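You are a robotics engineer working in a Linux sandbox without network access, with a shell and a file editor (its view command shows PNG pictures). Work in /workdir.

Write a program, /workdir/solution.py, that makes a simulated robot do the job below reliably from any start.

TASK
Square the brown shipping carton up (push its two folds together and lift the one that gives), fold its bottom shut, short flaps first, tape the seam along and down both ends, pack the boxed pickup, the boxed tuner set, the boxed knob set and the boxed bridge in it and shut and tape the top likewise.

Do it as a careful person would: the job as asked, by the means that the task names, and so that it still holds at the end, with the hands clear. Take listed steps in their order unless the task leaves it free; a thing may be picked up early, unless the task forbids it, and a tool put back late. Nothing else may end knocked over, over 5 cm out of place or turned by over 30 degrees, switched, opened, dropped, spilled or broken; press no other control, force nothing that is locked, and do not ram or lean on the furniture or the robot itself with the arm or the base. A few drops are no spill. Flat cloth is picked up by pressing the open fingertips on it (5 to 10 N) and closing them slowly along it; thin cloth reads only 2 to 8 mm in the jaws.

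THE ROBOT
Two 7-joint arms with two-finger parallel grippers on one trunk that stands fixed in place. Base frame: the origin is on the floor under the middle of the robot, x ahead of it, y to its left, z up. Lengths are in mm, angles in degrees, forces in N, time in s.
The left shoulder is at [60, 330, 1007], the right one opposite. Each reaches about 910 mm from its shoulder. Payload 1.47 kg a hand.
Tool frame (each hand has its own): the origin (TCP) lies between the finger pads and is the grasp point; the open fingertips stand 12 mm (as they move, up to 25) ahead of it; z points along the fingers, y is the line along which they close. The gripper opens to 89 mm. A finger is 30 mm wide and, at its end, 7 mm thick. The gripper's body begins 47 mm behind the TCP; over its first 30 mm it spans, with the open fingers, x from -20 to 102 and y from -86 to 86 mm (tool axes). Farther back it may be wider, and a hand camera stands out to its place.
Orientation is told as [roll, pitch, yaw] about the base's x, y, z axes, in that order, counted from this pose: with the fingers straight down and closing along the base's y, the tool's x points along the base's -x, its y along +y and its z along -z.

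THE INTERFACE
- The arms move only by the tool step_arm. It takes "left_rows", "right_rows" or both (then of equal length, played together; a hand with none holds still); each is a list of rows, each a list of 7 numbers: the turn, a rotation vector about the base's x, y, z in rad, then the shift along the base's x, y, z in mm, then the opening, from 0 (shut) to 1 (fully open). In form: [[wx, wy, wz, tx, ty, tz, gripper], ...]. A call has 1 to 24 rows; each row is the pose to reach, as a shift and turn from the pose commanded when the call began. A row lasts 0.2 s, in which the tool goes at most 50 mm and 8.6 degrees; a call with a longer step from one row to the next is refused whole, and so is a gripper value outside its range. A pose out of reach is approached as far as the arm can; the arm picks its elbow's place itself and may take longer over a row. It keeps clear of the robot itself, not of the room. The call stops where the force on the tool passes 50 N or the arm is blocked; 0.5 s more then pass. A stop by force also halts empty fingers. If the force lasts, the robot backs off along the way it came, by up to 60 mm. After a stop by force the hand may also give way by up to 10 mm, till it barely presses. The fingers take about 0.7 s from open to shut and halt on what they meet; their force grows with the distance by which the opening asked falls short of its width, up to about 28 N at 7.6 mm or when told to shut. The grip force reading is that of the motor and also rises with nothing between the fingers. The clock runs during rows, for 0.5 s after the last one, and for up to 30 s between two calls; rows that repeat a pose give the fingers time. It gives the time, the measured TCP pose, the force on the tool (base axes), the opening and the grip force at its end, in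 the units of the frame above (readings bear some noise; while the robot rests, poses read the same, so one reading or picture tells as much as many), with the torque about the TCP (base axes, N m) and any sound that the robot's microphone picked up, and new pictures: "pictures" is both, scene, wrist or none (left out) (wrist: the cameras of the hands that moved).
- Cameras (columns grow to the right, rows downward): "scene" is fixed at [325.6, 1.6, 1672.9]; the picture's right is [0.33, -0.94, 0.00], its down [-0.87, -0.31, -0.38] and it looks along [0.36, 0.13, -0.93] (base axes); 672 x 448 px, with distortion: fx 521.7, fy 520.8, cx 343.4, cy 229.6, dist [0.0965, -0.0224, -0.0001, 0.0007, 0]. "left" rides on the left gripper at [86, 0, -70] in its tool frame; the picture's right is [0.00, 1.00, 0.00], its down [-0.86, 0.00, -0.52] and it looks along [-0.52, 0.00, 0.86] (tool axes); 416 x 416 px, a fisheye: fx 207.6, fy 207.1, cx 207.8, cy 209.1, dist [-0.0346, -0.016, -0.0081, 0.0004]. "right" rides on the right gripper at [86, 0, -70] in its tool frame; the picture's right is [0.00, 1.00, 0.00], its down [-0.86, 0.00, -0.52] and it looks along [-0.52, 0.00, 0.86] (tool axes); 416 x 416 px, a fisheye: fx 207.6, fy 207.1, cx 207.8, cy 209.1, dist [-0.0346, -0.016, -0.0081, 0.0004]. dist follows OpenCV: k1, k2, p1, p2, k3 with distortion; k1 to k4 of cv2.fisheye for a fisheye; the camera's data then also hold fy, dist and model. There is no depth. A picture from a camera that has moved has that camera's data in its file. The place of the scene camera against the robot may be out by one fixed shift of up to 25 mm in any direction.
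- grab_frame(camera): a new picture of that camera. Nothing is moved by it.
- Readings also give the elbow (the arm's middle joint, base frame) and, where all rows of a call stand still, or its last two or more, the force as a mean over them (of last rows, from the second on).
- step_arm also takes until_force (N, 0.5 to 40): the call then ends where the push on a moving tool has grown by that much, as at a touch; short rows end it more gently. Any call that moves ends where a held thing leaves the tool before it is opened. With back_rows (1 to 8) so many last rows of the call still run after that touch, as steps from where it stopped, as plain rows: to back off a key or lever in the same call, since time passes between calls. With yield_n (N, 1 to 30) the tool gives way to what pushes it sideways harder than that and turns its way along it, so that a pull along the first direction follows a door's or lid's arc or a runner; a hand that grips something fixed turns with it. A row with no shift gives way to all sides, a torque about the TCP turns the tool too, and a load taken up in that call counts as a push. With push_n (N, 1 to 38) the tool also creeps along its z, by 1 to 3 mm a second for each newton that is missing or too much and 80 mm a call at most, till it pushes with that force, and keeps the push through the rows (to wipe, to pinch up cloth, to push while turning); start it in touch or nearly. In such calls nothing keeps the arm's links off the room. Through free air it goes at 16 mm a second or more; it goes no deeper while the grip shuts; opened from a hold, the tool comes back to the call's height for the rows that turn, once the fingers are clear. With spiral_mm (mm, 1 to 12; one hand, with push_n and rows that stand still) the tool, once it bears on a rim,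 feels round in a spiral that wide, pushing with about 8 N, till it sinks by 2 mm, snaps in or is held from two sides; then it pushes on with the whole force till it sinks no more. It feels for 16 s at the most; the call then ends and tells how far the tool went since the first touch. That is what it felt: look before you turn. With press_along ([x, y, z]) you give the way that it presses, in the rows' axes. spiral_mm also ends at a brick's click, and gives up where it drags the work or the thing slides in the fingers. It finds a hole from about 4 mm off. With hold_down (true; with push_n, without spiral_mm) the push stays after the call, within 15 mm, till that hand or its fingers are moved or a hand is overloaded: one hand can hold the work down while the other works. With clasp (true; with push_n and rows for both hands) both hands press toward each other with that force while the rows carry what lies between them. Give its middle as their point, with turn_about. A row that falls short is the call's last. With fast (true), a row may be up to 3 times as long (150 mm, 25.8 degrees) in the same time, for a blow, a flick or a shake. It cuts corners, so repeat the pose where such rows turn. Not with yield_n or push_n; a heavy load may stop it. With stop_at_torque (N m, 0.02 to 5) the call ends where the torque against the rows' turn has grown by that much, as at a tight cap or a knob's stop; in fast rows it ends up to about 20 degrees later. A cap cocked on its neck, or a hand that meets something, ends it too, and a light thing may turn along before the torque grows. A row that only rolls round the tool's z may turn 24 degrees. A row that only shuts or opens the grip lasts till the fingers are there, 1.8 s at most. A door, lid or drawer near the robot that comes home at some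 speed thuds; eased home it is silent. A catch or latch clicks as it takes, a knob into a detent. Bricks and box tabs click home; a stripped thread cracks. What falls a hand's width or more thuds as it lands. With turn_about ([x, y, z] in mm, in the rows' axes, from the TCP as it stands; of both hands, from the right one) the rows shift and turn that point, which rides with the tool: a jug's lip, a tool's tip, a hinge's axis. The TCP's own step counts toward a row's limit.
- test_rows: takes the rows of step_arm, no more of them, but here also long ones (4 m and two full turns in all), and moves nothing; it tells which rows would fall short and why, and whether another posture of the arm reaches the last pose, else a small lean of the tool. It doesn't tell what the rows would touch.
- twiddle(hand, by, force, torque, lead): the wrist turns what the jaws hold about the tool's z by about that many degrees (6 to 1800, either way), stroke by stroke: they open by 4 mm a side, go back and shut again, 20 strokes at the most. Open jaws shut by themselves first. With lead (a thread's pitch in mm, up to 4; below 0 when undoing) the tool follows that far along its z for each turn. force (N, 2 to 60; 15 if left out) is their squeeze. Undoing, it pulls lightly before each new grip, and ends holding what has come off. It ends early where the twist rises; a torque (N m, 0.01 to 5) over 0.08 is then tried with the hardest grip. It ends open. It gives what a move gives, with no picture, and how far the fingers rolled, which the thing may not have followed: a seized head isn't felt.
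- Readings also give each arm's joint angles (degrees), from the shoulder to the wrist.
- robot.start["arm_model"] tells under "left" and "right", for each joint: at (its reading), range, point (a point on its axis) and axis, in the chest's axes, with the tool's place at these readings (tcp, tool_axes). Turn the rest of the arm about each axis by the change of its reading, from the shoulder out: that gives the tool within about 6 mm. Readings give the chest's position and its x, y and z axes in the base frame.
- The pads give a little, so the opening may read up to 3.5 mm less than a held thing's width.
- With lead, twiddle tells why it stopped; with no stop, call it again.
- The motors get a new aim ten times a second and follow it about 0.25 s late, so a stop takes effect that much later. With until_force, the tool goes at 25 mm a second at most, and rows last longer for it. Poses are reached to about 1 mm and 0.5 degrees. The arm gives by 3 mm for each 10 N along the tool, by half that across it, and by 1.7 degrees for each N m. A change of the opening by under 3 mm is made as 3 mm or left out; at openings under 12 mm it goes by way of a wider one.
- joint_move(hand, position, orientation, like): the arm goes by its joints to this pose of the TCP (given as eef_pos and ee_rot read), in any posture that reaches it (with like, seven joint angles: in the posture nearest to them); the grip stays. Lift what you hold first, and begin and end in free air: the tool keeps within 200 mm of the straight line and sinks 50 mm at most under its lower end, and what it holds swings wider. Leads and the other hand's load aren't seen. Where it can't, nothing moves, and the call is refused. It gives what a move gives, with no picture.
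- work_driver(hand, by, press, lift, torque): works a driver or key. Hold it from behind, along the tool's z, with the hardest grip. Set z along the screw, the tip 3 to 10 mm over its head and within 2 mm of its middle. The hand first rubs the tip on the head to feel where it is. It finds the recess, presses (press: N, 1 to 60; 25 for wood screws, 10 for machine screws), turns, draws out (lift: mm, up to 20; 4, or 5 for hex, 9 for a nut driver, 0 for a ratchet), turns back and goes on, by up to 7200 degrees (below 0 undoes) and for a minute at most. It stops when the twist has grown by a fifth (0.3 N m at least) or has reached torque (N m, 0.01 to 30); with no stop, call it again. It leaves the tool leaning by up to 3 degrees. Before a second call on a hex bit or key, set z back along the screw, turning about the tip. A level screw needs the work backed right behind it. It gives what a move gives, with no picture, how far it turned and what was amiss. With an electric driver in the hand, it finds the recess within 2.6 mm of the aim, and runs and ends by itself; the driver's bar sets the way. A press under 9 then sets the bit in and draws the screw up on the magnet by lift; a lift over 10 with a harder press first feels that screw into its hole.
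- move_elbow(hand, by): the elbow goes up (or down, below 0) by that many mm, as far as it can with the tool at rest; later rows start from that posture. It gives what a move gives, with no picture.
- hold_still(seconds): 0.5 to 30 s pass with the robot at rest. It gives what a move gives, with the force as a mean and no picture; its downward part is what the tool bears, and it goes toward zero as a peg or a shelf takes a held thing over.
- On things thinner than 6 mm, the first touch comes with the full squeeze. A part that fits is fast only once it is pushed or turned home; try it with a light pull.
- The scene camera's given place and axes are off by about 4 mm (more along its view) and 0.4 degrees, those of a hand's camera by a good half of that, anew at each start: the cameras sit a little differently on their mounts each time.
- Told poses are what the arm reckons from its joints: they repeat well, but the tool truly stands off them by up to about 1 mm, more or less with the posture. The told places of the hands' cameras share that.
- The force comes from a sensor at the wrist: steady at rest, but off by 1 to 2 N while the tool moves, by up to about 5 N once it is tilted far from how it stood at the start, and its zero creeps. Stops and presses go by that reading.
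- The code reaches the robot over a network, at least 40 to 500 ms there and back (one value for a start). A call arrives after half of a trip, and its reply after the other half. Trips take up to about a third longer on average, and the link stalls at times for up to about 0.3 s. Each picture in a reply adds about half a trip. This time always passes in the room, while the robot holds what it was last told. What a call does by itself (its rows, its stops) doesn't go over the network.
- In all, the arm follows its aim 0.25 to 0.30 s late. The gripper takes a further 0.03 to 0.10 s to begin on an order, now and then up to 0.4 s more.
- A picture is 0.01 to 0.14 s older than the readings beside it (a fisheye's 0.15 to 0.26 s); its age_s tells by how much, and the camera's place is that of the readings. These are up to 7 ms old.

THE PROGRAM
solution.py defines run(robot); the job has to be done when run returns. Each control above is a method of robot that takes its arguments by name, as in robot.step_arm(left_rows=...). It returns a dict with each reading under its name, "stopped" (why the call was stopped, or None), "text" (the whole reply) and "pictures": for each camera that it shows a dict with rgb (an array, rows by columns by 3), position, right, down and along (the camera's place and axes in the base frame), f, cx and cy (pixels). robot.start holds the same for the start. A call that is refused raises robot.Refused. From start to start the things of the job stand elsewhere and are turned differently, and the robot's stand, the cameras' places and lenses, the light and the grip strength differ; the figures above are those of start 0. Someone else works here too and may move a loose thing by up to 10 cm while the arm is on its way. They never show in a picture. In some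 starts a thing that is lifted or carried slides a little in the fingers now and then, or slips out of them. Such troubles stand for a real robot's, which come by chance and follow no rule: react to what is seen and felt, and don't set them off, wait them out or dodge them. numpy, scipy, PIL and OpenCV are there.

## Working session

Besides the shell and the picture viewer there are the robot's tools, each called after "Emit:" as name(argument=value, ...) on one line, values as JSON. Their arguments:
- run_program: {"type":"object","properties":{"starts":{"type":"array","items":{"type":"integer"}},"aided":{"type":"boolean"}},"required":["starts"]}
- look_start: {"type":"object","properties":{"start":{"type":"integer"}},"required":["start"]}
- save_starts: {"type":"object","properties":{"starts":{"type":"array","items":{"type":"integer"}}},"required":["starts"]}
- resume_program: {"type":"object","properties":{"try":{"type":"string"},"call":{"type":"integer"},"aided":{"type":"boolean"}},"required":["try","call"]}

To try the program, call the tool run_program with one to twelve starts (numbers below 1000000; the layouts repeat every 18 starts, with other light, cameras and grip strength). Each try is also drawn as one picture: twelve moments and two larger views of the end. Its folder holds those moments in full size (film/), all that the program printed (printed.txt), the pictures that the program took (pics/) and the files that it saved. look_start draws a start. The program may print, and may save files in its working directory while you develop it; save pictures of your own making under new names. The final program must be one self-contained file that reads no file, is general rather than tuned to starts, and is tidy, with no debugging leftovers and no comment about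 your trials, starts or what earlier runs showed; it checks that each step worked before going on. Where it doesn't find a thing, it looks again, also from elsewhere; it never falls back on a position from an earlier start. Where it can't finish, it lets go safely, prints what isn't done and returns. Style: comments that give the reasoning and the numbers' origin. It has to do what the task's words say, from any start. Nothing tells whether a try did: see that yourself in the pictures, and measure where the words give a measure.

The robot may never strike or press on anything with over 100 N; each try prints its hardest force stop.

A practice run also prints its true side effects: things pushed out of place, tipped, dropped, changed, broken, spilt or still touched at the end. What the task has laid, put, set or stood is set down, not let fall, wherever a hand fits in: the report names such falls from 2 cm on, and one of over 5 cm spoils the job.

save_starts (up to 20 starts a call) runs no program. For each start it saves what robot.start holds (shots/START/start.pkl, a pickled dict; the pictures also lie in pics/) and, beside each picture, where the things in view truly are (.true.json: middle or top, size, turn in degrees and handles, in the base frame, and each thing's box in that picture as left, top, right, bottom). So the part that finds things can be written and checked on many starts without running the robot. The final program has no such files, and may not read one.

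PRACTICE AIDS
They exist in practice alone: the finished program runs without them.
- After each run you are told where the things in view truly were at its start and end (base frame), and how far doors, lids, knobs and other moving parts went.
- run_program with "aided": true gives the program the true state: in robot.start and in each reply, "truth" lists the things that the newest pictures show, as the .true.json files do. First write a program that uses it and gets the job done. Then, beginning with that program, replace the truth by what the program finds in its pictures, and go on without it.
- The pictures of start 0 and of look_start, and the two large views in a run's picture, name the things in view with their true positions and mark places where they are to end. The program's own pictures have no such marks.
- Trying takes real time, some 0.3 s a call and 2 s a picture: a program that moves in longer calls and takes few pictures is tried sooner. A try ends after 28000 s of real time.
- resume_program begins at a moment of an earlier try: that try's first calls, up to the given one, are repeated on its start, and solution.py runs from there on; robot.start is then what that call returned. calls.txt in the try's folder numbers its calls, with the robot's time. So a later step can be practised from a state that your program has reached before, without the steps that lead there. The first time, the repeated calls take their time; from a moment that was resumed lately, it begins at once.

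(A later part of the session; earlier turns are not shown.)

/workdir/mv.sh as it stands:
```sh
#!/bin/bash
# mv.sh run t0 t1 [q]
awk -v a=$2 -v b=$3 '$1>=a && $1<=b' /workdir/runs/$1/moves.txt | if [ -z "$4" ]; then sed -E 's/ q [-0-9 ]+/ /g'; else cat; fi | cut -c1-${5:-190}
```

Emit:
run_program(starts=[518,516,513], aided=true)

```text
start 518: the program ran to its end; ended at 640 s after 345 calls; force stops 0; side effects: none; picture: runs/074_start518/film.png
truly, at the start (base frame, mm): boxed pickup middle [705.0, 253.0, 758.0], turned -5.0 degrees; brown shipping carton inside top [484.0, 194.0, 818.0], turned -114.0 degrees; boxed tuner set middle [712.0, -35.0, 757.0], turned -177.0 degrees; boxed knob set middle [775.0, 82.0, 755.0], turned -47.0 degrees; boxed bridge middle [749.0, -136.0, 754.0], turned 140.0 degrees; brown shipping carton left wall middle [537.0, 204.0, 748.0], turned to 2.0 degrees (shut 90.0, open 0.0); brown shipping carton left bottom flap middle [459.0, 238.0, 748.0], turned to 0.0 degrees (shut 90.0, open 0.0); brown shipping carton left top flap middle [615.0, 170.0, 748.0], turned to 0.0 degrees (shut 90.0, open 0.0); brown shipping carton front bottom flap middle [444.0, 212.0, 742.0], turned to 0.0 degrees (shut 90.0, open 0.0); wound copper coil middle [605.0, 500.0, 746.0], turned -90.0 degrees; flat ceramic magnet middle [655.0, 500.0, 743.0], turned -90.0 degrees; brown shipping carton front top flap middle [607.0, 140.0, 742.0], turned to 0.0 degrees (shut 90.0, open 0.0); steel pole piece middle [811.0, 452.0, 756.0], turned -90.0 degrees; steel pole piece middle [811.0, 484.0, 756.0], turned -90.0 degrees; steel pole piece middle [843.0, 452.0, 756.0], turned -90.0 degrees; brown shipping carton back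 wall middle [465.0, 39.0, 751.0], turned to 178.0 degrees (shut 90.0, open 0.0)
truly, at the end (base frame, mm): brown shipping carton middle [455.0, 136.0, 792.0], turned -6.0 degrees; brown shipping carton right top flap middle [517.0, 51.0, 839.0], turned to 90.0 degrees (shut 90.0, open 0.0); brown shipping carton back top flap middle [447.0, 20.0, 843.0], turned to 90.2 degrees (shut 90.0, open 0.0); brown shipping carton right wall middle [556.0, 48.0, 792.0], turned to 88.5 degrees (shut 90.0, open 0.0); brown shipping carton left top flap middle [381.0, 67.0, 839.0], turned to 90.0 degrees (shut 90.0, open 0.0); brown shipping carton left wall middle [343.0, 70.0, 792.0], turned to 88.5 degrees (shut 90.0, open 0.0); brown shipping carton front top flap middle [451.0, 98.0, 843.0], turned to 90.3 degrees (shut 90.0, open 0.0); brown shipping carton back wall middle [443.0, -18.0, 792.0], turned to 91.5 degrees (shut 90.0, open 0.0); red tape gun middle [489.0, -221.0, 769.0], turned 6.0 degrees; carton leaflet middle [948.0, 98.0, 873.0], turned -94.0 degrees
truly, parts that move: brown shipping carton left wall turns from 90 (shut) to 0 (open) degrees: 2 at the start, 2 to 135 on the way, 88.5 at the end; brown shipping carton left bottom flap turns from 90 (shut) to 0 (open) degrees: 0 at the start, 0 to 124.8 on the way, 89.7 at the end; brown shipping carton left top flap turns from 90 (shut) to 0 (open) degrees: 0 at the start, -0.2 to 108.8 on the way, 90 at the end; brown shipping carton front bottom flap turns from 90 (shut) to 0 (open) degrees: 0 at the start, -1.8 to 90.3 on the way, 90 at the end; brown shipping carton front top flap turns from 90 (shut) to 0 (open) degrees: 0 at the start, -0.7 to 90.3 on the way, 90.3 at the end; brown shipping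 carton back wall turns from 90 (shut) to 0 (open) degrees: 178 at the start, 45 to 178 on the way, 91.5 at the end; brown shipping carton back bottom flap turns from 90 (shut) to 0 (open) degrees: 0 at the start, -0.9 to 90.3 on the way, 90 at the end; brown shipping carton back top flap turns from 90 (shut) to 0 (open) degrees: 0 at the start, -1.4 to 90.3 on the way, 90.2 at the end

start 516: the program ran to its end; ended at 683 s after 371 calls; force stops 0; side effects: none; picture: runs/074_start516/film.png
truly, at the start (base frame, mm): boxed pickup middle [462.0, 179.0, 758.0], turned -64.0 degrees; brown shipping carton inside top [469.0, 3.0, 818.0], turned -91.0 degrees; boxed tuner set middle [742.0, 54.0, 757.0], turned -7.0 degrees; boxed knob set middle [764.0, 165.0, 755.0], turned -137.0 degrees; boxed bridge middle [778.0, -106.0, 754.0], turned 68.0 degrees; brown shipping carton back bottom flap middle [422.0, -146.0, 751.0], turned to 0.0 degrees (shut 90.0, open 0.0); brown shipping carton back wall middle [511.0, -148.0, 751.0], turned to 178.0 degrees (shut 90.0, open 0.0); brown shipping carton back top flap middle [600.0, -149.0, 751.0], turned to 0.0 degrees (shut 90.0, open 0.0); brown shipping carton front bottom flap middle [425.0, 4.0, 742.0], turned to 0.0 degrees (shut 90.0, open 0.0); brown shipping carton left bottom flap middle [429.0, 34.0, 748.0], turned to 0.0 degrees (shut 90.0, open 0.0); brown shipping carton left wall middle [514.0, 32.0, 748.0], turned to 2.0 degrees (shut 90.0, open 0.0); brown shipping carton front top flap middle [602.0, 1.0, 742.0], turned to 0.0 degrees (shut 90.0, open 0.0); red tape gun middle [599.0, -379.0, 769.0], turned 1.0 degrees; brown shipping carton left top flap middle [599.0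, 31.0, 748.0], turned to 0.0 degrees (shut 90.0, open 0.0); wound copper coil middle [605.0, 350.0, 746.0], turned -90.0 degrees; flat ceramic magnet middle [655.0, 350.0, 743.0], turned -90.0 degrees
truly, at the end (base frame, mm): brown shipping carton middle [514.0, 53.0, 792.0], turned -13.0 degrees; brown shipping carton right top flap middle [566.0, -40.0, 839.0], turned to 90.0 degrees (shut 90.0, open 0.0); brown shipping carton back top flap middle [493.0, -61.0, 843.0], turned to 90.2 degrees (shut 90.0, open 0.0); brown shipping carton right wall middle [603.0, -47.0, 792.0], turned to 87.6 degrees (shut 90.0, open 0.0); brown shipping carton left top flap middle [433.0, -5.0, 839.0], turned to 90.0 degrees (shut 90.0, open 0.0); brown shipping carton left wall middle [395.0, 2.0, 792.0], turned to 87.6 degrees (shut 90.0, open 0.0); brown shipping carton front top flap middle [505.0, 16.0, 843.0], turned to 90.3 degrees (shut 90.0, open 0.0); brown shipping carton back wall middle [484.0, -98.0, 792.0], turned to 92.4 degrees (shut 90.0, open 0.0); red tape gun middle [596.0, -376.0, 769.0], turned 1.0 degrees; carton leaflet middle [960.0, -92.0, 873.0], turned -85.0 degrees
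truly, parts that move: brown shipping carton back bottom flap turns from 90 (shut) to 0 (open) degrees: 0 at the start, -1.5 to 90.2 on the way, 90 at the end; brown shipping carton back wall turns from 90 (shut) to 0 (open) degrees: 178 at the start, 45 to 178 on the way, 92.4 at the end; brown shipping carton back top flap turns from 90 (shut) to 0 (open) degrees: 0 at the start, -0.4 to 90.3 on the way, 90.2 at the end; brown shipping carton front bottom flap turns from 90 (shut) to 0 (open) degrees: 0 at the start, -1.5 to 90.3 on the way, 90 at the end; brown shipping carton left bottom flap turns from 90 (shut) to 0 (open) degrees: 0 at the start, 0 to 124.1 on the way, 89.7 at the end; brown shipping carton left wall turns from 90 (shut) to 0 (open) degrees: 2 at the start, 2 to 135 on the way, 87.6 at the end; brown shipping carton front top flap turns from 90 (shut) to 0 (open) degrees: 0 at the start, -0.2 to 90.3 on the way, 90.3 at the end; brown shipping carton left top flap turns from 90 (shut) to 0 (open) degrees: 0 at the start, 0 to 110.4 on the way, 90 at the end

start 513: the program ran to its end; ended at 678 s after 371 calls; force stops 0; side effects: none; picture: runs/074_start513/film.png
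truly, at the start (base frame, mm): brown shipping carton middle [493.0, 23.0, 742.0], turned -104.0 degrees; boxed pickup middle [624.0, 225.0, 758.0], turned -115.0 degrees; brown shipping carton inside top [450.0, 33.0, 818.0], turned -104.0 degrees; boxed tuner set middle [712.0, 43.0, 757.0], turned -86.0 degrees; boxed knob set middle [693.0, -93.0, 755.0], turned 67.0 degrees; boxed bridge middle [708.0, -205.0, 754.0], turned -69.0 degrees; wound copper coil middle [605.0, 400.0, 746.0], turned -90.0 degrees; flat ceramic magnet middle [655.0, 400.0, 743.0], turned -90.0 degrees; steel pole piece middle [811.0, 352.0, 756.0], turned -90.0 degrees; steel pole piece middle [811.0, 384.0, 756.0], turned -90.0 degrees; brass baseplate middle [620.0, 530.0, 749.0], turned -90.0 degrees; brown shipping carton left wall middle [500.0, 52.0, 748.0], turned to 2.0 degrees (shut 90.0, open 0.0); steel pole piece middle [843.0, 352.0, 756.0], turned -90.0 degrees; brown shipping carton left top flap middle [583.0, 32.0, 748.0], turned to 0.0 degrees (shut 90.0, open 0.0); steel pole piece middle [843.0, 384.0, 756.0], turned -90.0 degrees; brown shipping carton left bottom flap middle [417.0, 72.0, 748.0], turned to 0.0 degrees (shut 90.0, open 0.0)
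truly, at the end (base frame, mm): brown shipping carton middle [500.0, 117.0, 792.0], turned -6.0 degrees; brown shipping carton right top flap middle [562.0, 32.0, 839.0], turned to 90.0 degrees (shut 90.0, open 0.0); brown shipping carton back top flap middle [492.0, 2.0, 843.0], turned to 90.2 degrees (shut 90.0, open 0.0); brown shipping carton right wall middle [601.0, 29.0, 792.0], turned to 88.1 degrees (shut 90.0, open 0.0); brown shipping carton left top flap middle [426.0, 49.0, 839.0], turned to 90.0 degrees (shut 90.0, open 0.0); brown shipping carton left wall middle [388.0, 52.0, 792.0], turned to 88.1 degrees (shut 90.0, open 0.0); brown shipping carton front top flap middle [496.0, 79.0, 843.0], turned to 90.3 degrees (shut 90.0, open 0.0); brown shipping carton back wall middle [488.0, -36.0, 792.0], turned to 91.9 degrees (shut 90.0, open 0.0); carton leaflet middle [889.0, -58.0, 873.0], turned -92.0 degrees; red tape gun middle [504.0, -346.0, 769.0], turned 0.0 degrees
truly, parts that move: brown shipping carton left wall turns from 90 (shut) to 0 (open) degrees: 2 at the start, 2 to 135 on the way, 88.1 at the end; brown shipping carton left top flap turns from 90 (shut) to 0 (open) degrees: 0 at the start, 0 to 109.2 on the way, 90 at the end; brown shipping carton left bottom flap turns from 90 (shut) to 0 (open) degrees: 0 at the start, 0 to 122.5 on the way, 89.7 at the end; brown shipping carton front bottom flap turns from 90 (shut) to 0 (open) degrees: 0 at the start, -0.1 to 90.3 on the way, 90 at the end; brown shipping carton front top flap turns from 90 (shut) to 0 (open) degrees: 0 at the start, -0.5 to 90.3 on the way, 90.3 at the end; brown shipping carton back top flap turns from 90 (shut) to 0 (open) degrees: 0 at the start, -0.3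 to 90.3 on the way, 90.2 at the end; brown shipping carton right top flap turns from 90 (shut) to 0 (open) degrees: -0 at the start, -0 to 110.3 on the way, 90 at the end; brown shipping carton back wall turns from 90 (shut) to 0 (open) degrees: 178 at the start, 45 to 178 on the way, 91.9 at the end
[369] Trying to pack the knob set: the knob set left the right hand.
[398] Trying to pack the knob set: the knob set is no longer where it was.
```

```bash
cd /workdir && ./mv.sh 074_start518 8 92 q 230; grep -E "flat|carton" runs/074_start518/dev.txt | head -8 | cut -c1-170
```

```text
8.7 wake:1826 |l 520 201 1060 F 0.0 0.0 0.1 w89/0 q 27 -0 -12 102 0 79 106 |r 520 -201 1061 F 0.3 0.0 -0.2 w89/0 q 6 -0 9 102 0 78 106  
9.8 travel:1814 |l 520 200 1060 F 0.1 -0.1 0.1 w89/0 q 27 -0 -12 102 0 79 106 |r 520 -201 1061 F 0.1 0.0 -0.1 w89/0 q 6 -0 9 102 0 78 106  
17.8 approach:1873 |l 539 210 846 F -0.5 -0.4 0.5 w62/0 q 24 14 -10 120 3 46 78 |r 452 8 848 F 0.2 0.0 0.5 w62/0 q 24 18 18 115 -8 48 160  
19.7 square:1912 |l 540 208 783 F 0.4 -0.2 0.4 w62/0 q 23 22 -9 122 5 37 77 |r 451 7 784 F 0.1 0.1 0.3 w62/0 q 25 25 16 118 -10 39 162  
21.0 slide_flat:1173 |l 540 209 771 F -1.5 0.6 5.2 w62/2 q 23 23 -9 122 6 35 76 |r 451 6 773 F -1.5 -2.5 6.8 w62/1 q 26 26 15 118 -11 37 162  
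21.8 slide_flat:1175 |l 540 209 771 F -0.8 1.1 5.8 w62/1 q 23 23 -9 122 6 35 76  
25.0 slide_flat:1177 |l 504 218 771 F 1.1 0.4 5.2 w62/2 q 27 18 -13 131 8 31 95 |r 489 0 773 F -2.7 -0.7 7.7 w63/2 q 21 31 18 111 -14 40 141  
26.4 slide_flat:1178 |l 503 219 821 F -0.2 0.0 0.0 w62/0 q 28 11 -14 130 4 39 98 |r 489 -2 823 F 0.3 0.1 0.5 w62/0 q 20 25 19 111 -11 46 139  
29.1 rise:1808 |l 503 219 1032 F 0.0 0.1 0.1 w62/0 q 28 -4 -13 111 -1 74 101 |r 488 -1 1032 F 0.2 0.1 0.2 w62/0 q 20 13 20 91 -4 77 134  
30.9 travel:1814 |l 520 200 1060 F 0.1 -0.2 0.1 w89/0 q 28 -0 -12 102 -0 79 106 |r 520 -201 1060 F -0.2 0.1 0.0 w89/0 q 6 -0 10 102 0 78 106  
39.5 approach:1873 |l 506 220 846 F 0.0 -0.2 0.4 w62/0 q 26 8 -12 129 2 43 97 |r 486 -0 847 F 0.2 0.0 -0.2 w62/0 q 19 22 21 110 -10 50 140  
41.9 square:1912 |l 513 312 783 F -0.2 0.4 -0.2 w62/0 q 21 16 -18 132 9 34 80 |r 478 -94 784 F 0.2 -0.2 0.0 w62/0 q 12 20 17 126 -10 36 132  
43.3 square_up:1260 |l 513 312 763 F 0.1 -0.1 0.1 w62/0 q 20 19 -17 132 11 31 79 |r 478 -94 764 F 0.2 0.0 -0.2 w62/0 q 13 22 16 126 -11 33 133  
45.1 square_up:1269 |l 512 302 766 F 1.4 23.1 2.5 w62/0 q 22 19 -18 132 9 31 82 |r 480 -84 763 F -3.3 -23.2 3.8 w62/1 q 15 24 15 123 -12 35 134  
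46.0 square_up:1269 |l 512 303 766 F 0.5 29.3 4.6 w62/1 q 23 19 -18 132 9 31 83 |r 480 -84 762 F -5.4 -30.3 6.6 w62/2 q 16 24 15 123 -12 36 134  
46.8 square_up:1269 |l 512 302 766 F 1.5 34.2 5.0 w62/1 q 23 19 -19 132 9 31 83 |r 481 -84 762 F -5.2 -34.5 7.2 w63/2 q 16 24 15 122 -12 36 134  
50.0 square_up:1274 |l 511 300 793 F 2.1 33.1 2.9 w62/0 q 24 15 -20 132 6 35 85 |r 481 -83 787 F -4.4 -33.9 3.4 w62/1 q 16 22 16 122 -11 40 134  
51.5 square_up:1283 |l 512 299 802 F 2.3 26.3 3.3 w62/1 q 24 13 -20 132 6 36 85 |r 481 -80 799 F -2.6 -27.7 4.7 w62/1 q 15 20 16 122 -10 41 133  
55.3 square_up:1284 |l 511 287 955 F -0.2 4.2 1.4 w62/0 q 20 -2 -19 121 13 62 79 |r 496 110 888 F 0.2 -4.0 -2.7 w62/0 q 23 29 23 97 -4 48 141  
57.5 square_up:1288 |l 507 240 968 F -0.6 0.6 2.3 w62/0 q 22 -3 -16 120 13 63 85 |r 490 52 817 F 0.0 -0.7 -0.2 w62/0 q -3 30 42 123 22 15 107  
59.1 square_up:1290 |l 506 230 970 F -0.7 0.4 4.7 w62/1 q 23 -3 -15 120 13 62 86 |r 489 34 769 F 0.4 0.6 -1.0 w62/0 q -5 37 42 125 19 9 104  
61.5 square_up:1294 |l 507 237 947 F 0.1 0.0 0.0 w62/0 q 8 13 -24 119 59 87 44 |r 489 35 769 F 0.4 0.5 -1.1 w62/0 q -5 37 42 125 19 8 104  
63.0 square_up:1295 |l 507 237 932 F 0.0 -0.2 0.2 w62/0 q 8 15 -24 119 60 86 42 |r 489 35 769 F 0.3 0.5 -0.1 w62/0 q -5 37 42 125 19 9 104  
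65.2 square_up:1298 |r 487 9 784 F 0.3 0.6 -0.2 w62/0 q -11 33 46 128 20 10 102  
68.4 square_up:1302 |l 503 239 856 F -0.1 0.0 0.1 w62/0 q 18 2 -19 142 71 40 18 |r 487 18 851 F 0.7 1.2 0.4 w62/0 q -40 60 77 142 22 -24 64  
70.0 quarter_turn:1220 |l 503 237 857 F 0.8 6.0 -0.2 w62/1 q 19 2 -18 142 72 40 18 |r 489 31 850 F -0.8 -4.9 2.0 w63/1 q -37 60 76 140 22 -25 64  
74.9 quarter_turn:1224 |l 470 160 882 F 1.5 7.0 -1.3 w62/1 q 13 47 -15 80 42 119 100 |r 450 -43 882 F 0.4 -5.3 1.9 w62/2 q -28 51 52 99 23 80 131  
76.3 quarter_turn:1226 |l 470 160 868 F 0.3 8.3 3.1 w63/2 q 13 49 -15 80 42 118 99 |r 449 -43 868 F 0.3 -7.4 3.6 w63/2 q -27 53 50 99 23 80 130  
77.9 quarter_turn:1228 |l 472 186 867 F 0.2 -0.7 0.1 w62/0 q 11 50 -15 79 40 119 97 |r 445 -69 867 F 1.5 2.1 1.3 w62/0 q -30 51 50 102 23 81 128  
80.4 rise:1808 |l 472 186 1032 F 0.4 -0.5 0.1 w62/0 q 9 38 -15 71 44 134 110 |r 446 -69 1032 F 1.5 2.3 1.3 w62/0 q -37 37 60 97 31 94 138  
82.9 travel:1814 |l 460 160 1081 F 0.2 -0.5 0.3 w89/0 q 23 -12 -11 115 23 76 91 |r 440 -40 1081 F 0.3 0.6 -0.5 w89/0 q -44 -28 58 115 49 77 98  
87.9 travel:1814 |l 461 160 1081 F 0.1 -0.3 0.3 w89/0 q 23 -12 -11 115 23 76 91 |r 441 -39 1081 F 0.3 0.4 -0.3 w89/0 q 27 -12 1 117 24 62 115  
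10 wake.survey.spot flat  (496, 109) turned -24 [0.48, 0.38, 0.27] err +0.0 +1.8 -0.1 t0.6
== square the carton up 9.8
18 _ach.square.approach.spot flat  (495, 108) turned -24 [0.47, 0.47, 0.33] err +0.0 +0.3 -0.2 t0.5
31 _ach.square.survey.spot flat  (496, 111) turned -5 [0.48, 0.39, 0.31] err +1.0 +2.5 -0.1 t0.7
40 _ach.square.approach.spot flat  (495, 110) turned -5 [0.46, 0.45, 0.3] err +0.3 +1.3 +0.1 t0.5
86 _ach.stands.look.see carton  ((450, 60) turned -5, [0, 0]) [0.35] err -2.2 -0.1 -1.5 z866 tilt90 leftW=88 t0.9
88 _ach.fold_short.look.see carton  ((450, 60) turned -6, [0, 0]) [0.35, 0.3] err -2.2 -0.1 -1.6 z866 tilt90 leftW=88 t1.7
121 _ach.creased.look.see carton  ((451, 63) turned -6, [60, 0]) [0.33, 0.31, 0.26] err -2.6 +0.7 -0.8 z866 tilt90 leftB=66 leftW=87 rightB=64 t2.4
```

```bash
cd /workdir && cat dry.py; cat ik.py; cat kin.py | head -60
```

```text
"""kinematic dry run of the sources with nominal eyes"""
import sys, types, numpy as np, math, os, json, glob
import ik, lay, arms_gap
from scipy.spatial.transform import Rotation as Rot
S=types.ModuleType('S'); SRC=''.join(open('src/'+f+'.py').read() for f in 'p0_head p1a_fit p1b_find p2_plan p3_steps p4_run'.split())
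open('tmp/drysrc.py','w').write(SRC); exec(compile(SRC,'tmp/drysrc.py','exec'),S.__dict__)
GAP=15; H=('left','right'); D=np.diag([-1.,1,-1]); CN='brown shipping carton'
def track(h,q,p,R):
    for k in range(12):
        p0,R0,P,W,J=ik.jac(h,q); e=np.r_[(p-p0)/1000,ik.rv(R@R0.T)]
        if np.abs(e).max()<2e-4: break
        dq=J.T@np.linalg.solve(J@J.T+1e-4*np.eye(6),e); dq*=min(1,.06/np.abs(dq).max()); q=np.clip(q+dq,np.maximum(ik.LO,[-9,-9,-9,.4,-9,-9,-9]),ik.HI)
    return q
class Fake:
    class Refused(Exception): pass
    def __init__(s):
        s.q={'left':np.radians([73.8,-21.9,-61.1,114.5,-19.6,77.2,-160.9]),'right':np.radians([46.2,-15.1,-8.1,115.7,-2.1,79.2,-141.1])}
        s.cmd={h:ik.fk(h,s.q[h])[:2] for h in H}; s.g={h:1 for h in H}; s.t=0; s.start=s.o(); s.worst={}; s.calls=0
    def o(s):
        o=dict(time=s.t,stopped=None,text='heard: rip snap',heard='rip snap')
        for h in H:
            p,R=s.cmd[h]
            o.update({h+'_eef_pos':p,h+'_ee_rot':Rot.from_matrix(R@D).as_euler('xyz',degrees=True),h+'_ft_force':[0,0,0],h+'_grip_width':max(22,89*s.g[h]+3*(38<89*s.g[h]<47)),h+'_grip_force':20,h+'_joint angles':np.degrees(s.q[h])})
        return o
    def where(s):
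        f=sys._getframe(2)
        while f.f_code.co_name in ('move','both','grip','through','_restore','_send','_call','<lambda>','rise','travel','approach'): f=f.f_back
        return f'{f.f_code.co_name}:{f.f_lineno}'
    def step_arm(s,until_force=None,**kw):
        w=s.where(); s.calls+=1; c0=dict(s.cmd); n=len(next(iter(kw.values())))
        for i in range(n):
            for h in H:
                if h+'_rows' not in kw: continue
                r=kw[h+'_rows'][i]; p,R=c0[h][0]+r[3:6],Rot.from_rotvec(r[:3]).as_matrix()@c0[h][1]
                assert np.linalg.norm(p-s.cmd[h][0])<=50 and np.degrees(np.linalg.norm(ik.rv(R@s.cmd[h][1].T)))<8.6 and 0<=r[6]<=1,(w,r)
                st=S.stretch(h,S.Pose(p,R))
                if st>636: s.worst[(w,h[0],'stretch')]=max(s.worst.get((w,h[0],'stretch'),(0,)),(round(st),))
                q=track(h,s.q[h],p,R); err=np.linalg.norm(ik.fk(h,q)[0]-p); jump=np.degrees(np.abs(q-s.q[h]).max())
                Q=np.degrees(q); m=np.minimum(Q-np.degrees(ik.LO),np.degrees(ik.HI)-Q); m[3]=min(m[3],Q[3]-25)
                if m.min()<6 or err>1 or jump>36:
                    k=(w,h[0]); v=(round(m.min()),f'j{m.argmin()+1}',round(err),round(jump),Q.round().astype(int).tolist())
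                    if k not in s.worst or v<s.worst[k]: s.worst[k]=v
                if os.environ.get('V','~') in w: print(w,h[0],p.round(),Q.round(),round(st),round(err))
                s.q[h]=q; s.cmd[h]=p,R; s.g[h]=r[6]
            if i%2==0:
                P=[S.hand_outline(S.Pose(*s.cmd[h],s.g[h])) for h in H]; d=np.linalg.norm(P[0][:,None]-P[1],axis=2).min()
                if d<16: s.worst[(w,'hands')]=min(s.worst.get((w,'hands'),(99,)),(round(d),))
                g=arms_gap.gap(s.q['left'],s.q['right'])
                if g[0]<GAP: s.worst[(w,'arms')]=min(s.worst.get((w,'arms'),(99,)),g)
                b=s.job and s.job.bench
                if b and b.gun and w.split(':')[0] in('quarter_turn','turn_over','slide_carton','square_up','fold_short_flaps','fold','crease','look','hold_shut','square','slide_flat','park','taped'):
                    for h,pts in zip(H,P):
                        G={'gun':S.Place(*b.gun.at(78,26),0).gap(pts,50,50,29),'gun2':b.gun.gap(pts,150,14,20),'table':pts[18:,2].min()-740}
                        for nm,pl in b.boxes.items(): G[nm]=pl.gap(pts,*pl.size/2)
                        for nm,g in G.items():
                            if g<8: s.worst[(w,h[0],nm)]=min(s.worst.get((w,h[0],nm),(99,)),(round(g),))
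        s.t+=.5+.2*n
        return s.o()
    def joint_move(s,hand,position,orientation,like):
        p,R=np.array(position),Rot.from_euler('xyz',orientation,degrees=True).as_matrix()@D
        s.q[hand]=ik.track(hand,np.radians(like),[(p,R)],n=6); s.cmd[hand]=p,R; s.t+=2
        return s.o()
def layout(n):
    T=lay.layout(n)
    for f in glob.glob(f'runs/*_start{n}/views.jsonl'):
        for l in list(open(f))[:5]:
            for t in json.loads(l)['truth']: T.setdefault(t['name'],t)
    return T
O=dict(S.__dict__)
def go(n,moved=None,drops=()):
    T=layout(n)
    if 'wound copper coil' not in T or 'red tape gun' not in T or any('boxed '+k not in T for k in S.BOXES): print(n,'incomplete'); return
    S.__dict__.update(O); W={}
    t=T[CN+' back wall']; v=-S.unit(t['axis']); c=np.array(t['centre'])+75*np.cross(S.Z,v); W['flat']=S.Place(c[0],c[1],740,S.bearing(v))
    t=T['red tape gun']; W['gun']=S.Place(*(np.array(t['centre'])+S.turn(S.Z,t['yaw'])@(-42,-17,0))[:2],769,t['yaw'])
    for k in S.BOXES: t=T['boxed '+k]; W[k]=S.Box(k,S.BOXES[k][0],True,S.Place(*t['centre'],t['yaw']))
    coil=T['wound copper coil']['centre']; mat=S.Place(coil[0]-40,coil[1]-500,740,0)
    class E:
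        def __init__(s,*a): pass
        view=views=lambda s,*a:[0,0]
        calibrate=lambda s,h:0
        gun_seat=lambda s,last:S.Pose(2*S.Z,np.eye(3))
    S.Eyes=E; S.press=lambda *a,**k:0.
    S.find_mat=lambda v:mat; S.find_leaflet=lambda v,m:S.Place(max(mat.c[0]+265,*(W[k].c[0]+70 for k in S.BOXES)),0,740,0)
    S.find_flat=lambda *a:W['flat']; S.find_gun=lambda *a:W['gun']; S.find_box=lambda v,a,k,*x,**y:W[k]
    S.find_carton=lambda v,last,st:(S.Place(*last.c,last.yaw),st[-1] if len(st)!=2 or st[-1] is S.SHUT else st[0])
    S.flap_angle=lambda v,c,a,k:50 if sys._getframe(2).f_code.co_name=='creased' else 0
    S.tape_shows=lambda *a:True; S.fit_box=lambda v,g,*a:(g,1)
    def slide_flat(arms,flat,goal): O['slide_flat'](arms,flat,goal); print('    flat',flat,'->',goal); W['flat']=S.Place(*goal.c,goal.yaw+(180 if W['flat'].e[0]<0 else 0))
    def slide_box(arms,hand,a,b):
        O['slide_box'](arms,hand,a,b); k=min(S.BOXES,key=lambda k:np.linalg.norm(W[k].c-a.p)); W[k]=W[k].at_place(S.Place(*(W[k].c+b.p-a.p),W[k].yaw)); print('    pull',k,hand,(b.p-a.p).round())
    def slide_carton(arms,a,b): O['slide_carton'](arms,a,b); print('    shift',a,b)
    S.slide_flat,S.slide_box,S.slide_carton=slide_flat,slide_box,slide_carton
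    r=Fake(); print('#### start',n)
    class J(O['Job']):
        def __init__(s,rb): super().__init__(rb); rb.job=s
        def pack(s,name):
            if moved and name==moved[0]: W[name]=W[name].at_place(S.Place(*(W[name].c+(*moved[1],0)),W[name].yaw)); moved[0]=None
            super().pack(name)
    S.Job=J; drops=list(drops)
    class G(O['Gun']):
        def lift_off(s):
            super().lift_off()
            if drops:
                d=drops.pop(0); print('    drop',d)
                if d=='slid': s.seat=S.Pose(85*S.X,np.eye(3)); raise S.Trouble('slid')
                W['gun']=S.Place(d[1],d[2],769,d[3]); s.arms.holding['right']=None; raise S.Dropped('dropped',W['gun'].c)
        def relay(s,grasp,a,b):
            print('    relay',a,b,round(S.math.degrees(S.math.acos(-grasp.R[2,2])))); super().relay(grasp,a,b); W['gun']=b
        def put_back(s): super().put_back(); W['gun']=s.home
    S.Gun=G
    S.run(r)
    print('    site',r.job.site,'time',round(r.t),'calls',r.calls)
    for k,v in r.worst.items(): print('    !',*k,*v)
if __name__=='__main__':
    for n in map(int,sys.argv[1:]): go(n)
import numpy as np, math, json, glob, sys
sys.path.insert(0,'src')
from xlib import *
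PTS=np.array([[0,0,0],[0,0,0],[0,0,293],[52.5,0,293],[-25,0,635.5],[-25,0,635.5],[-101,0,732.5]],float)
AX=np.array([Z,Y,Z,Y,Z,Y,Z]); TCP=A(-101,0,882.3); RT=np.diag([-1.,-1,1])
LO=np.radians([-175,-116,-175,-3,-175,-95,-175]); HI=np.radians([175,118,175,181,175,178,175])
def rod(a,t):
    K=np.array([[0,-a[2],a[1]],[a[2],0,-a[0]],[-a[1],a[0],0]]);return np.eye(3)+math.sin(t)*K+(1-math.cos(t))*K@K
def fk(h,q):
    sg=1 if h=='right' else -1; R=np.eye(3); o=A(60,-330*sg,1007); P=[];W=[]
    for i in range(7):
        a=AX[i]*(sg if i%2==0 else 1); p=o+R@PTS[i]; P.append(p); W.append(R@a)
        R=R@rod(a,q[i]); o=p-R@PTS[i]
    return o+R@TCP,R@RT,np.array(P),np.array(W)
def jac(h,q):
    p,R,P,W=fk(h,q); return p,R,P,W,np.vstack([np.cross(W,p-P).T/1000,W.T])
def track(h,q,path,bias=None,wt=np.ones(7),n=2):
    for p,R in path:
        for k in range(n+2):
            p0,R0_,P,W,J=jac(h,q); e=np.r_[(p-p0)/1000,rv(R@R0_.T)]
            if k<n: e=e/(n-k)
            Jp=(J*wt).T@np.linalg.inv((J*wt)@J.T+1e-5*np.eye(6)); dq=Jp@e
            if bias and k<n: dq+=(np.eye(7)-Jp@J)@bias(h,q,P,W)/n
            q=q+dq
    return q
def cases():
    out=[]
    for f in sorted(glob.glob('runs/*/log.jsonl')):
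        for l in open(f):
            d=json.loads(l)
            if d['name']!='step_arm' or d['o']['stopped']: continue
            for h in ('left','right'):
                if h+'_rows' in d['kw'] and len(d['kw'][h+'_rows'])>=6 and 'push_n' not in d['kw']:
                    q0=np.radians(d['before'][h]); p,R,_,_=fk(h,q0)
                    path=[(p+A(*r[3:6]),Rot.from_rotvec(r[:3]).as_matrix()@R) for r in d['kw'][h+'_rows']]
                    out.append((f[5:8],h,q0,path,np.radians(d['o'][h+'_joint angles'])))
    return out
if __name__=='__main__':
    np.set_printoptions(precision=0)
    for f,h,q0,path,q1 in cases():
        if np.abs(q1-q0).max()>0.25: print(f,h[0],len(path),np.degrees(q0),np.degrees(q1),np.degrees(track(h,q0,path)-q1))
import pickle, numpy as np, math
from scipy.spatial.transform import Rotation as Rot
np.set_printoptions(precision=2, suppress=True, linewidth=200)
def rod(a,t):
    K=np.array([[0,-a[2],a[1]],[a[2],0,-a[0]],[-a[1],a[0],0]]);return np.eye(3)+math.sin(t)*K+(1-math.cos(t))*K@K
def zero_model(m):
    P=[np.array(p,float) for p in m['point']];Ax=[np.array(a,float)/np.linalg.norm(a) for a in m['axis']]
    tcp=np.array(m['tcp'],float);R=np.array(m['tool_axes']).T
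    for i in range(7):
        Q=rod(Ax[i],-math.radians(m['at'][i]))
        for j in range(i+1,7): P[j]=P[i]+Q@(P[j]-P[i]);Ax[j]=Q@Ax[j]
        tcp=P[i]+Q@(tcp-P[i]);R=Q@R
    return P,Ax,tcp,R
if __name__=='__main__':
  for s in (0,5):
    d=pickle.load(open(f'shots/{s}/start.pkl','rb'))
    for h in ('left','right'):
        P,Ax,t,R=zero_model(d['arm_model'][h]);print(h);print(np.c_[np.array(P),np.array(Ax)]);print(t,R.ravel())
```

```bash
cd /workdir && ls && wc -l src/*.py && cat mka.sh && ./mka.sh && cmp solution.py tmp/final_v3.py && echo same
```

```text
__pycache__
arms_gap.py
cam.py
dry.py
dry2.sh
ev.py
ik.py
kin.py
last.sh
lay.py
mk.sh
mka.sh
montage.py
mv.sh
pics
plan.py
py
reach.py
runs
shots
solution.py
src
src_old
start0
sub.py
tab.py
tmp
views.py
    17 src/e1.py
    18 src/e2.py
    15 src/e3.py
    20 src/e4.py
    24 src/e5.py
    15 src/e6.py
    10 src/e7.py
    19 src/e8.py
    29 src/f1.py
    26 src/f2.py
    21 src/f3.py
    39 src/f4.py
    39 src/f5.py
    20 src/f6.py
    14 src/f7.py
    16 src/g1.py
    21 src/g2.py
    21 src/g3.py
    10 src/g4.py
    22 src/g5.py
    17 src/g6.py
    15 src/g7.py
    34 src/g8.py
    20 src/h1.py
    31 src/i1.py
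    19 src/i2.py
   410 src/p0_head.py
    99 src/p1_truth.py
   194 src/p1a_fit.py
   289 src/p1b_find.py
   244 src/p2_plan.py
   577 src/p3_steps.py
   417 src/p4_run.py
    89 src/p9_dev.py
    19 src/x1.py
     6 src/x2.py
    44 src/x3.py
    13 src/x4.py
    29 src/x5.py
   136 src/xlib.py
  3118 total
#!/bin/bash
cd /workdir; ./mk.sh src/p0_head.py src/p1a_fit.py src/p1b_find.py src/p2_plan.py src/p3_steps.py src/p4_run.py "$@"
built
same
```

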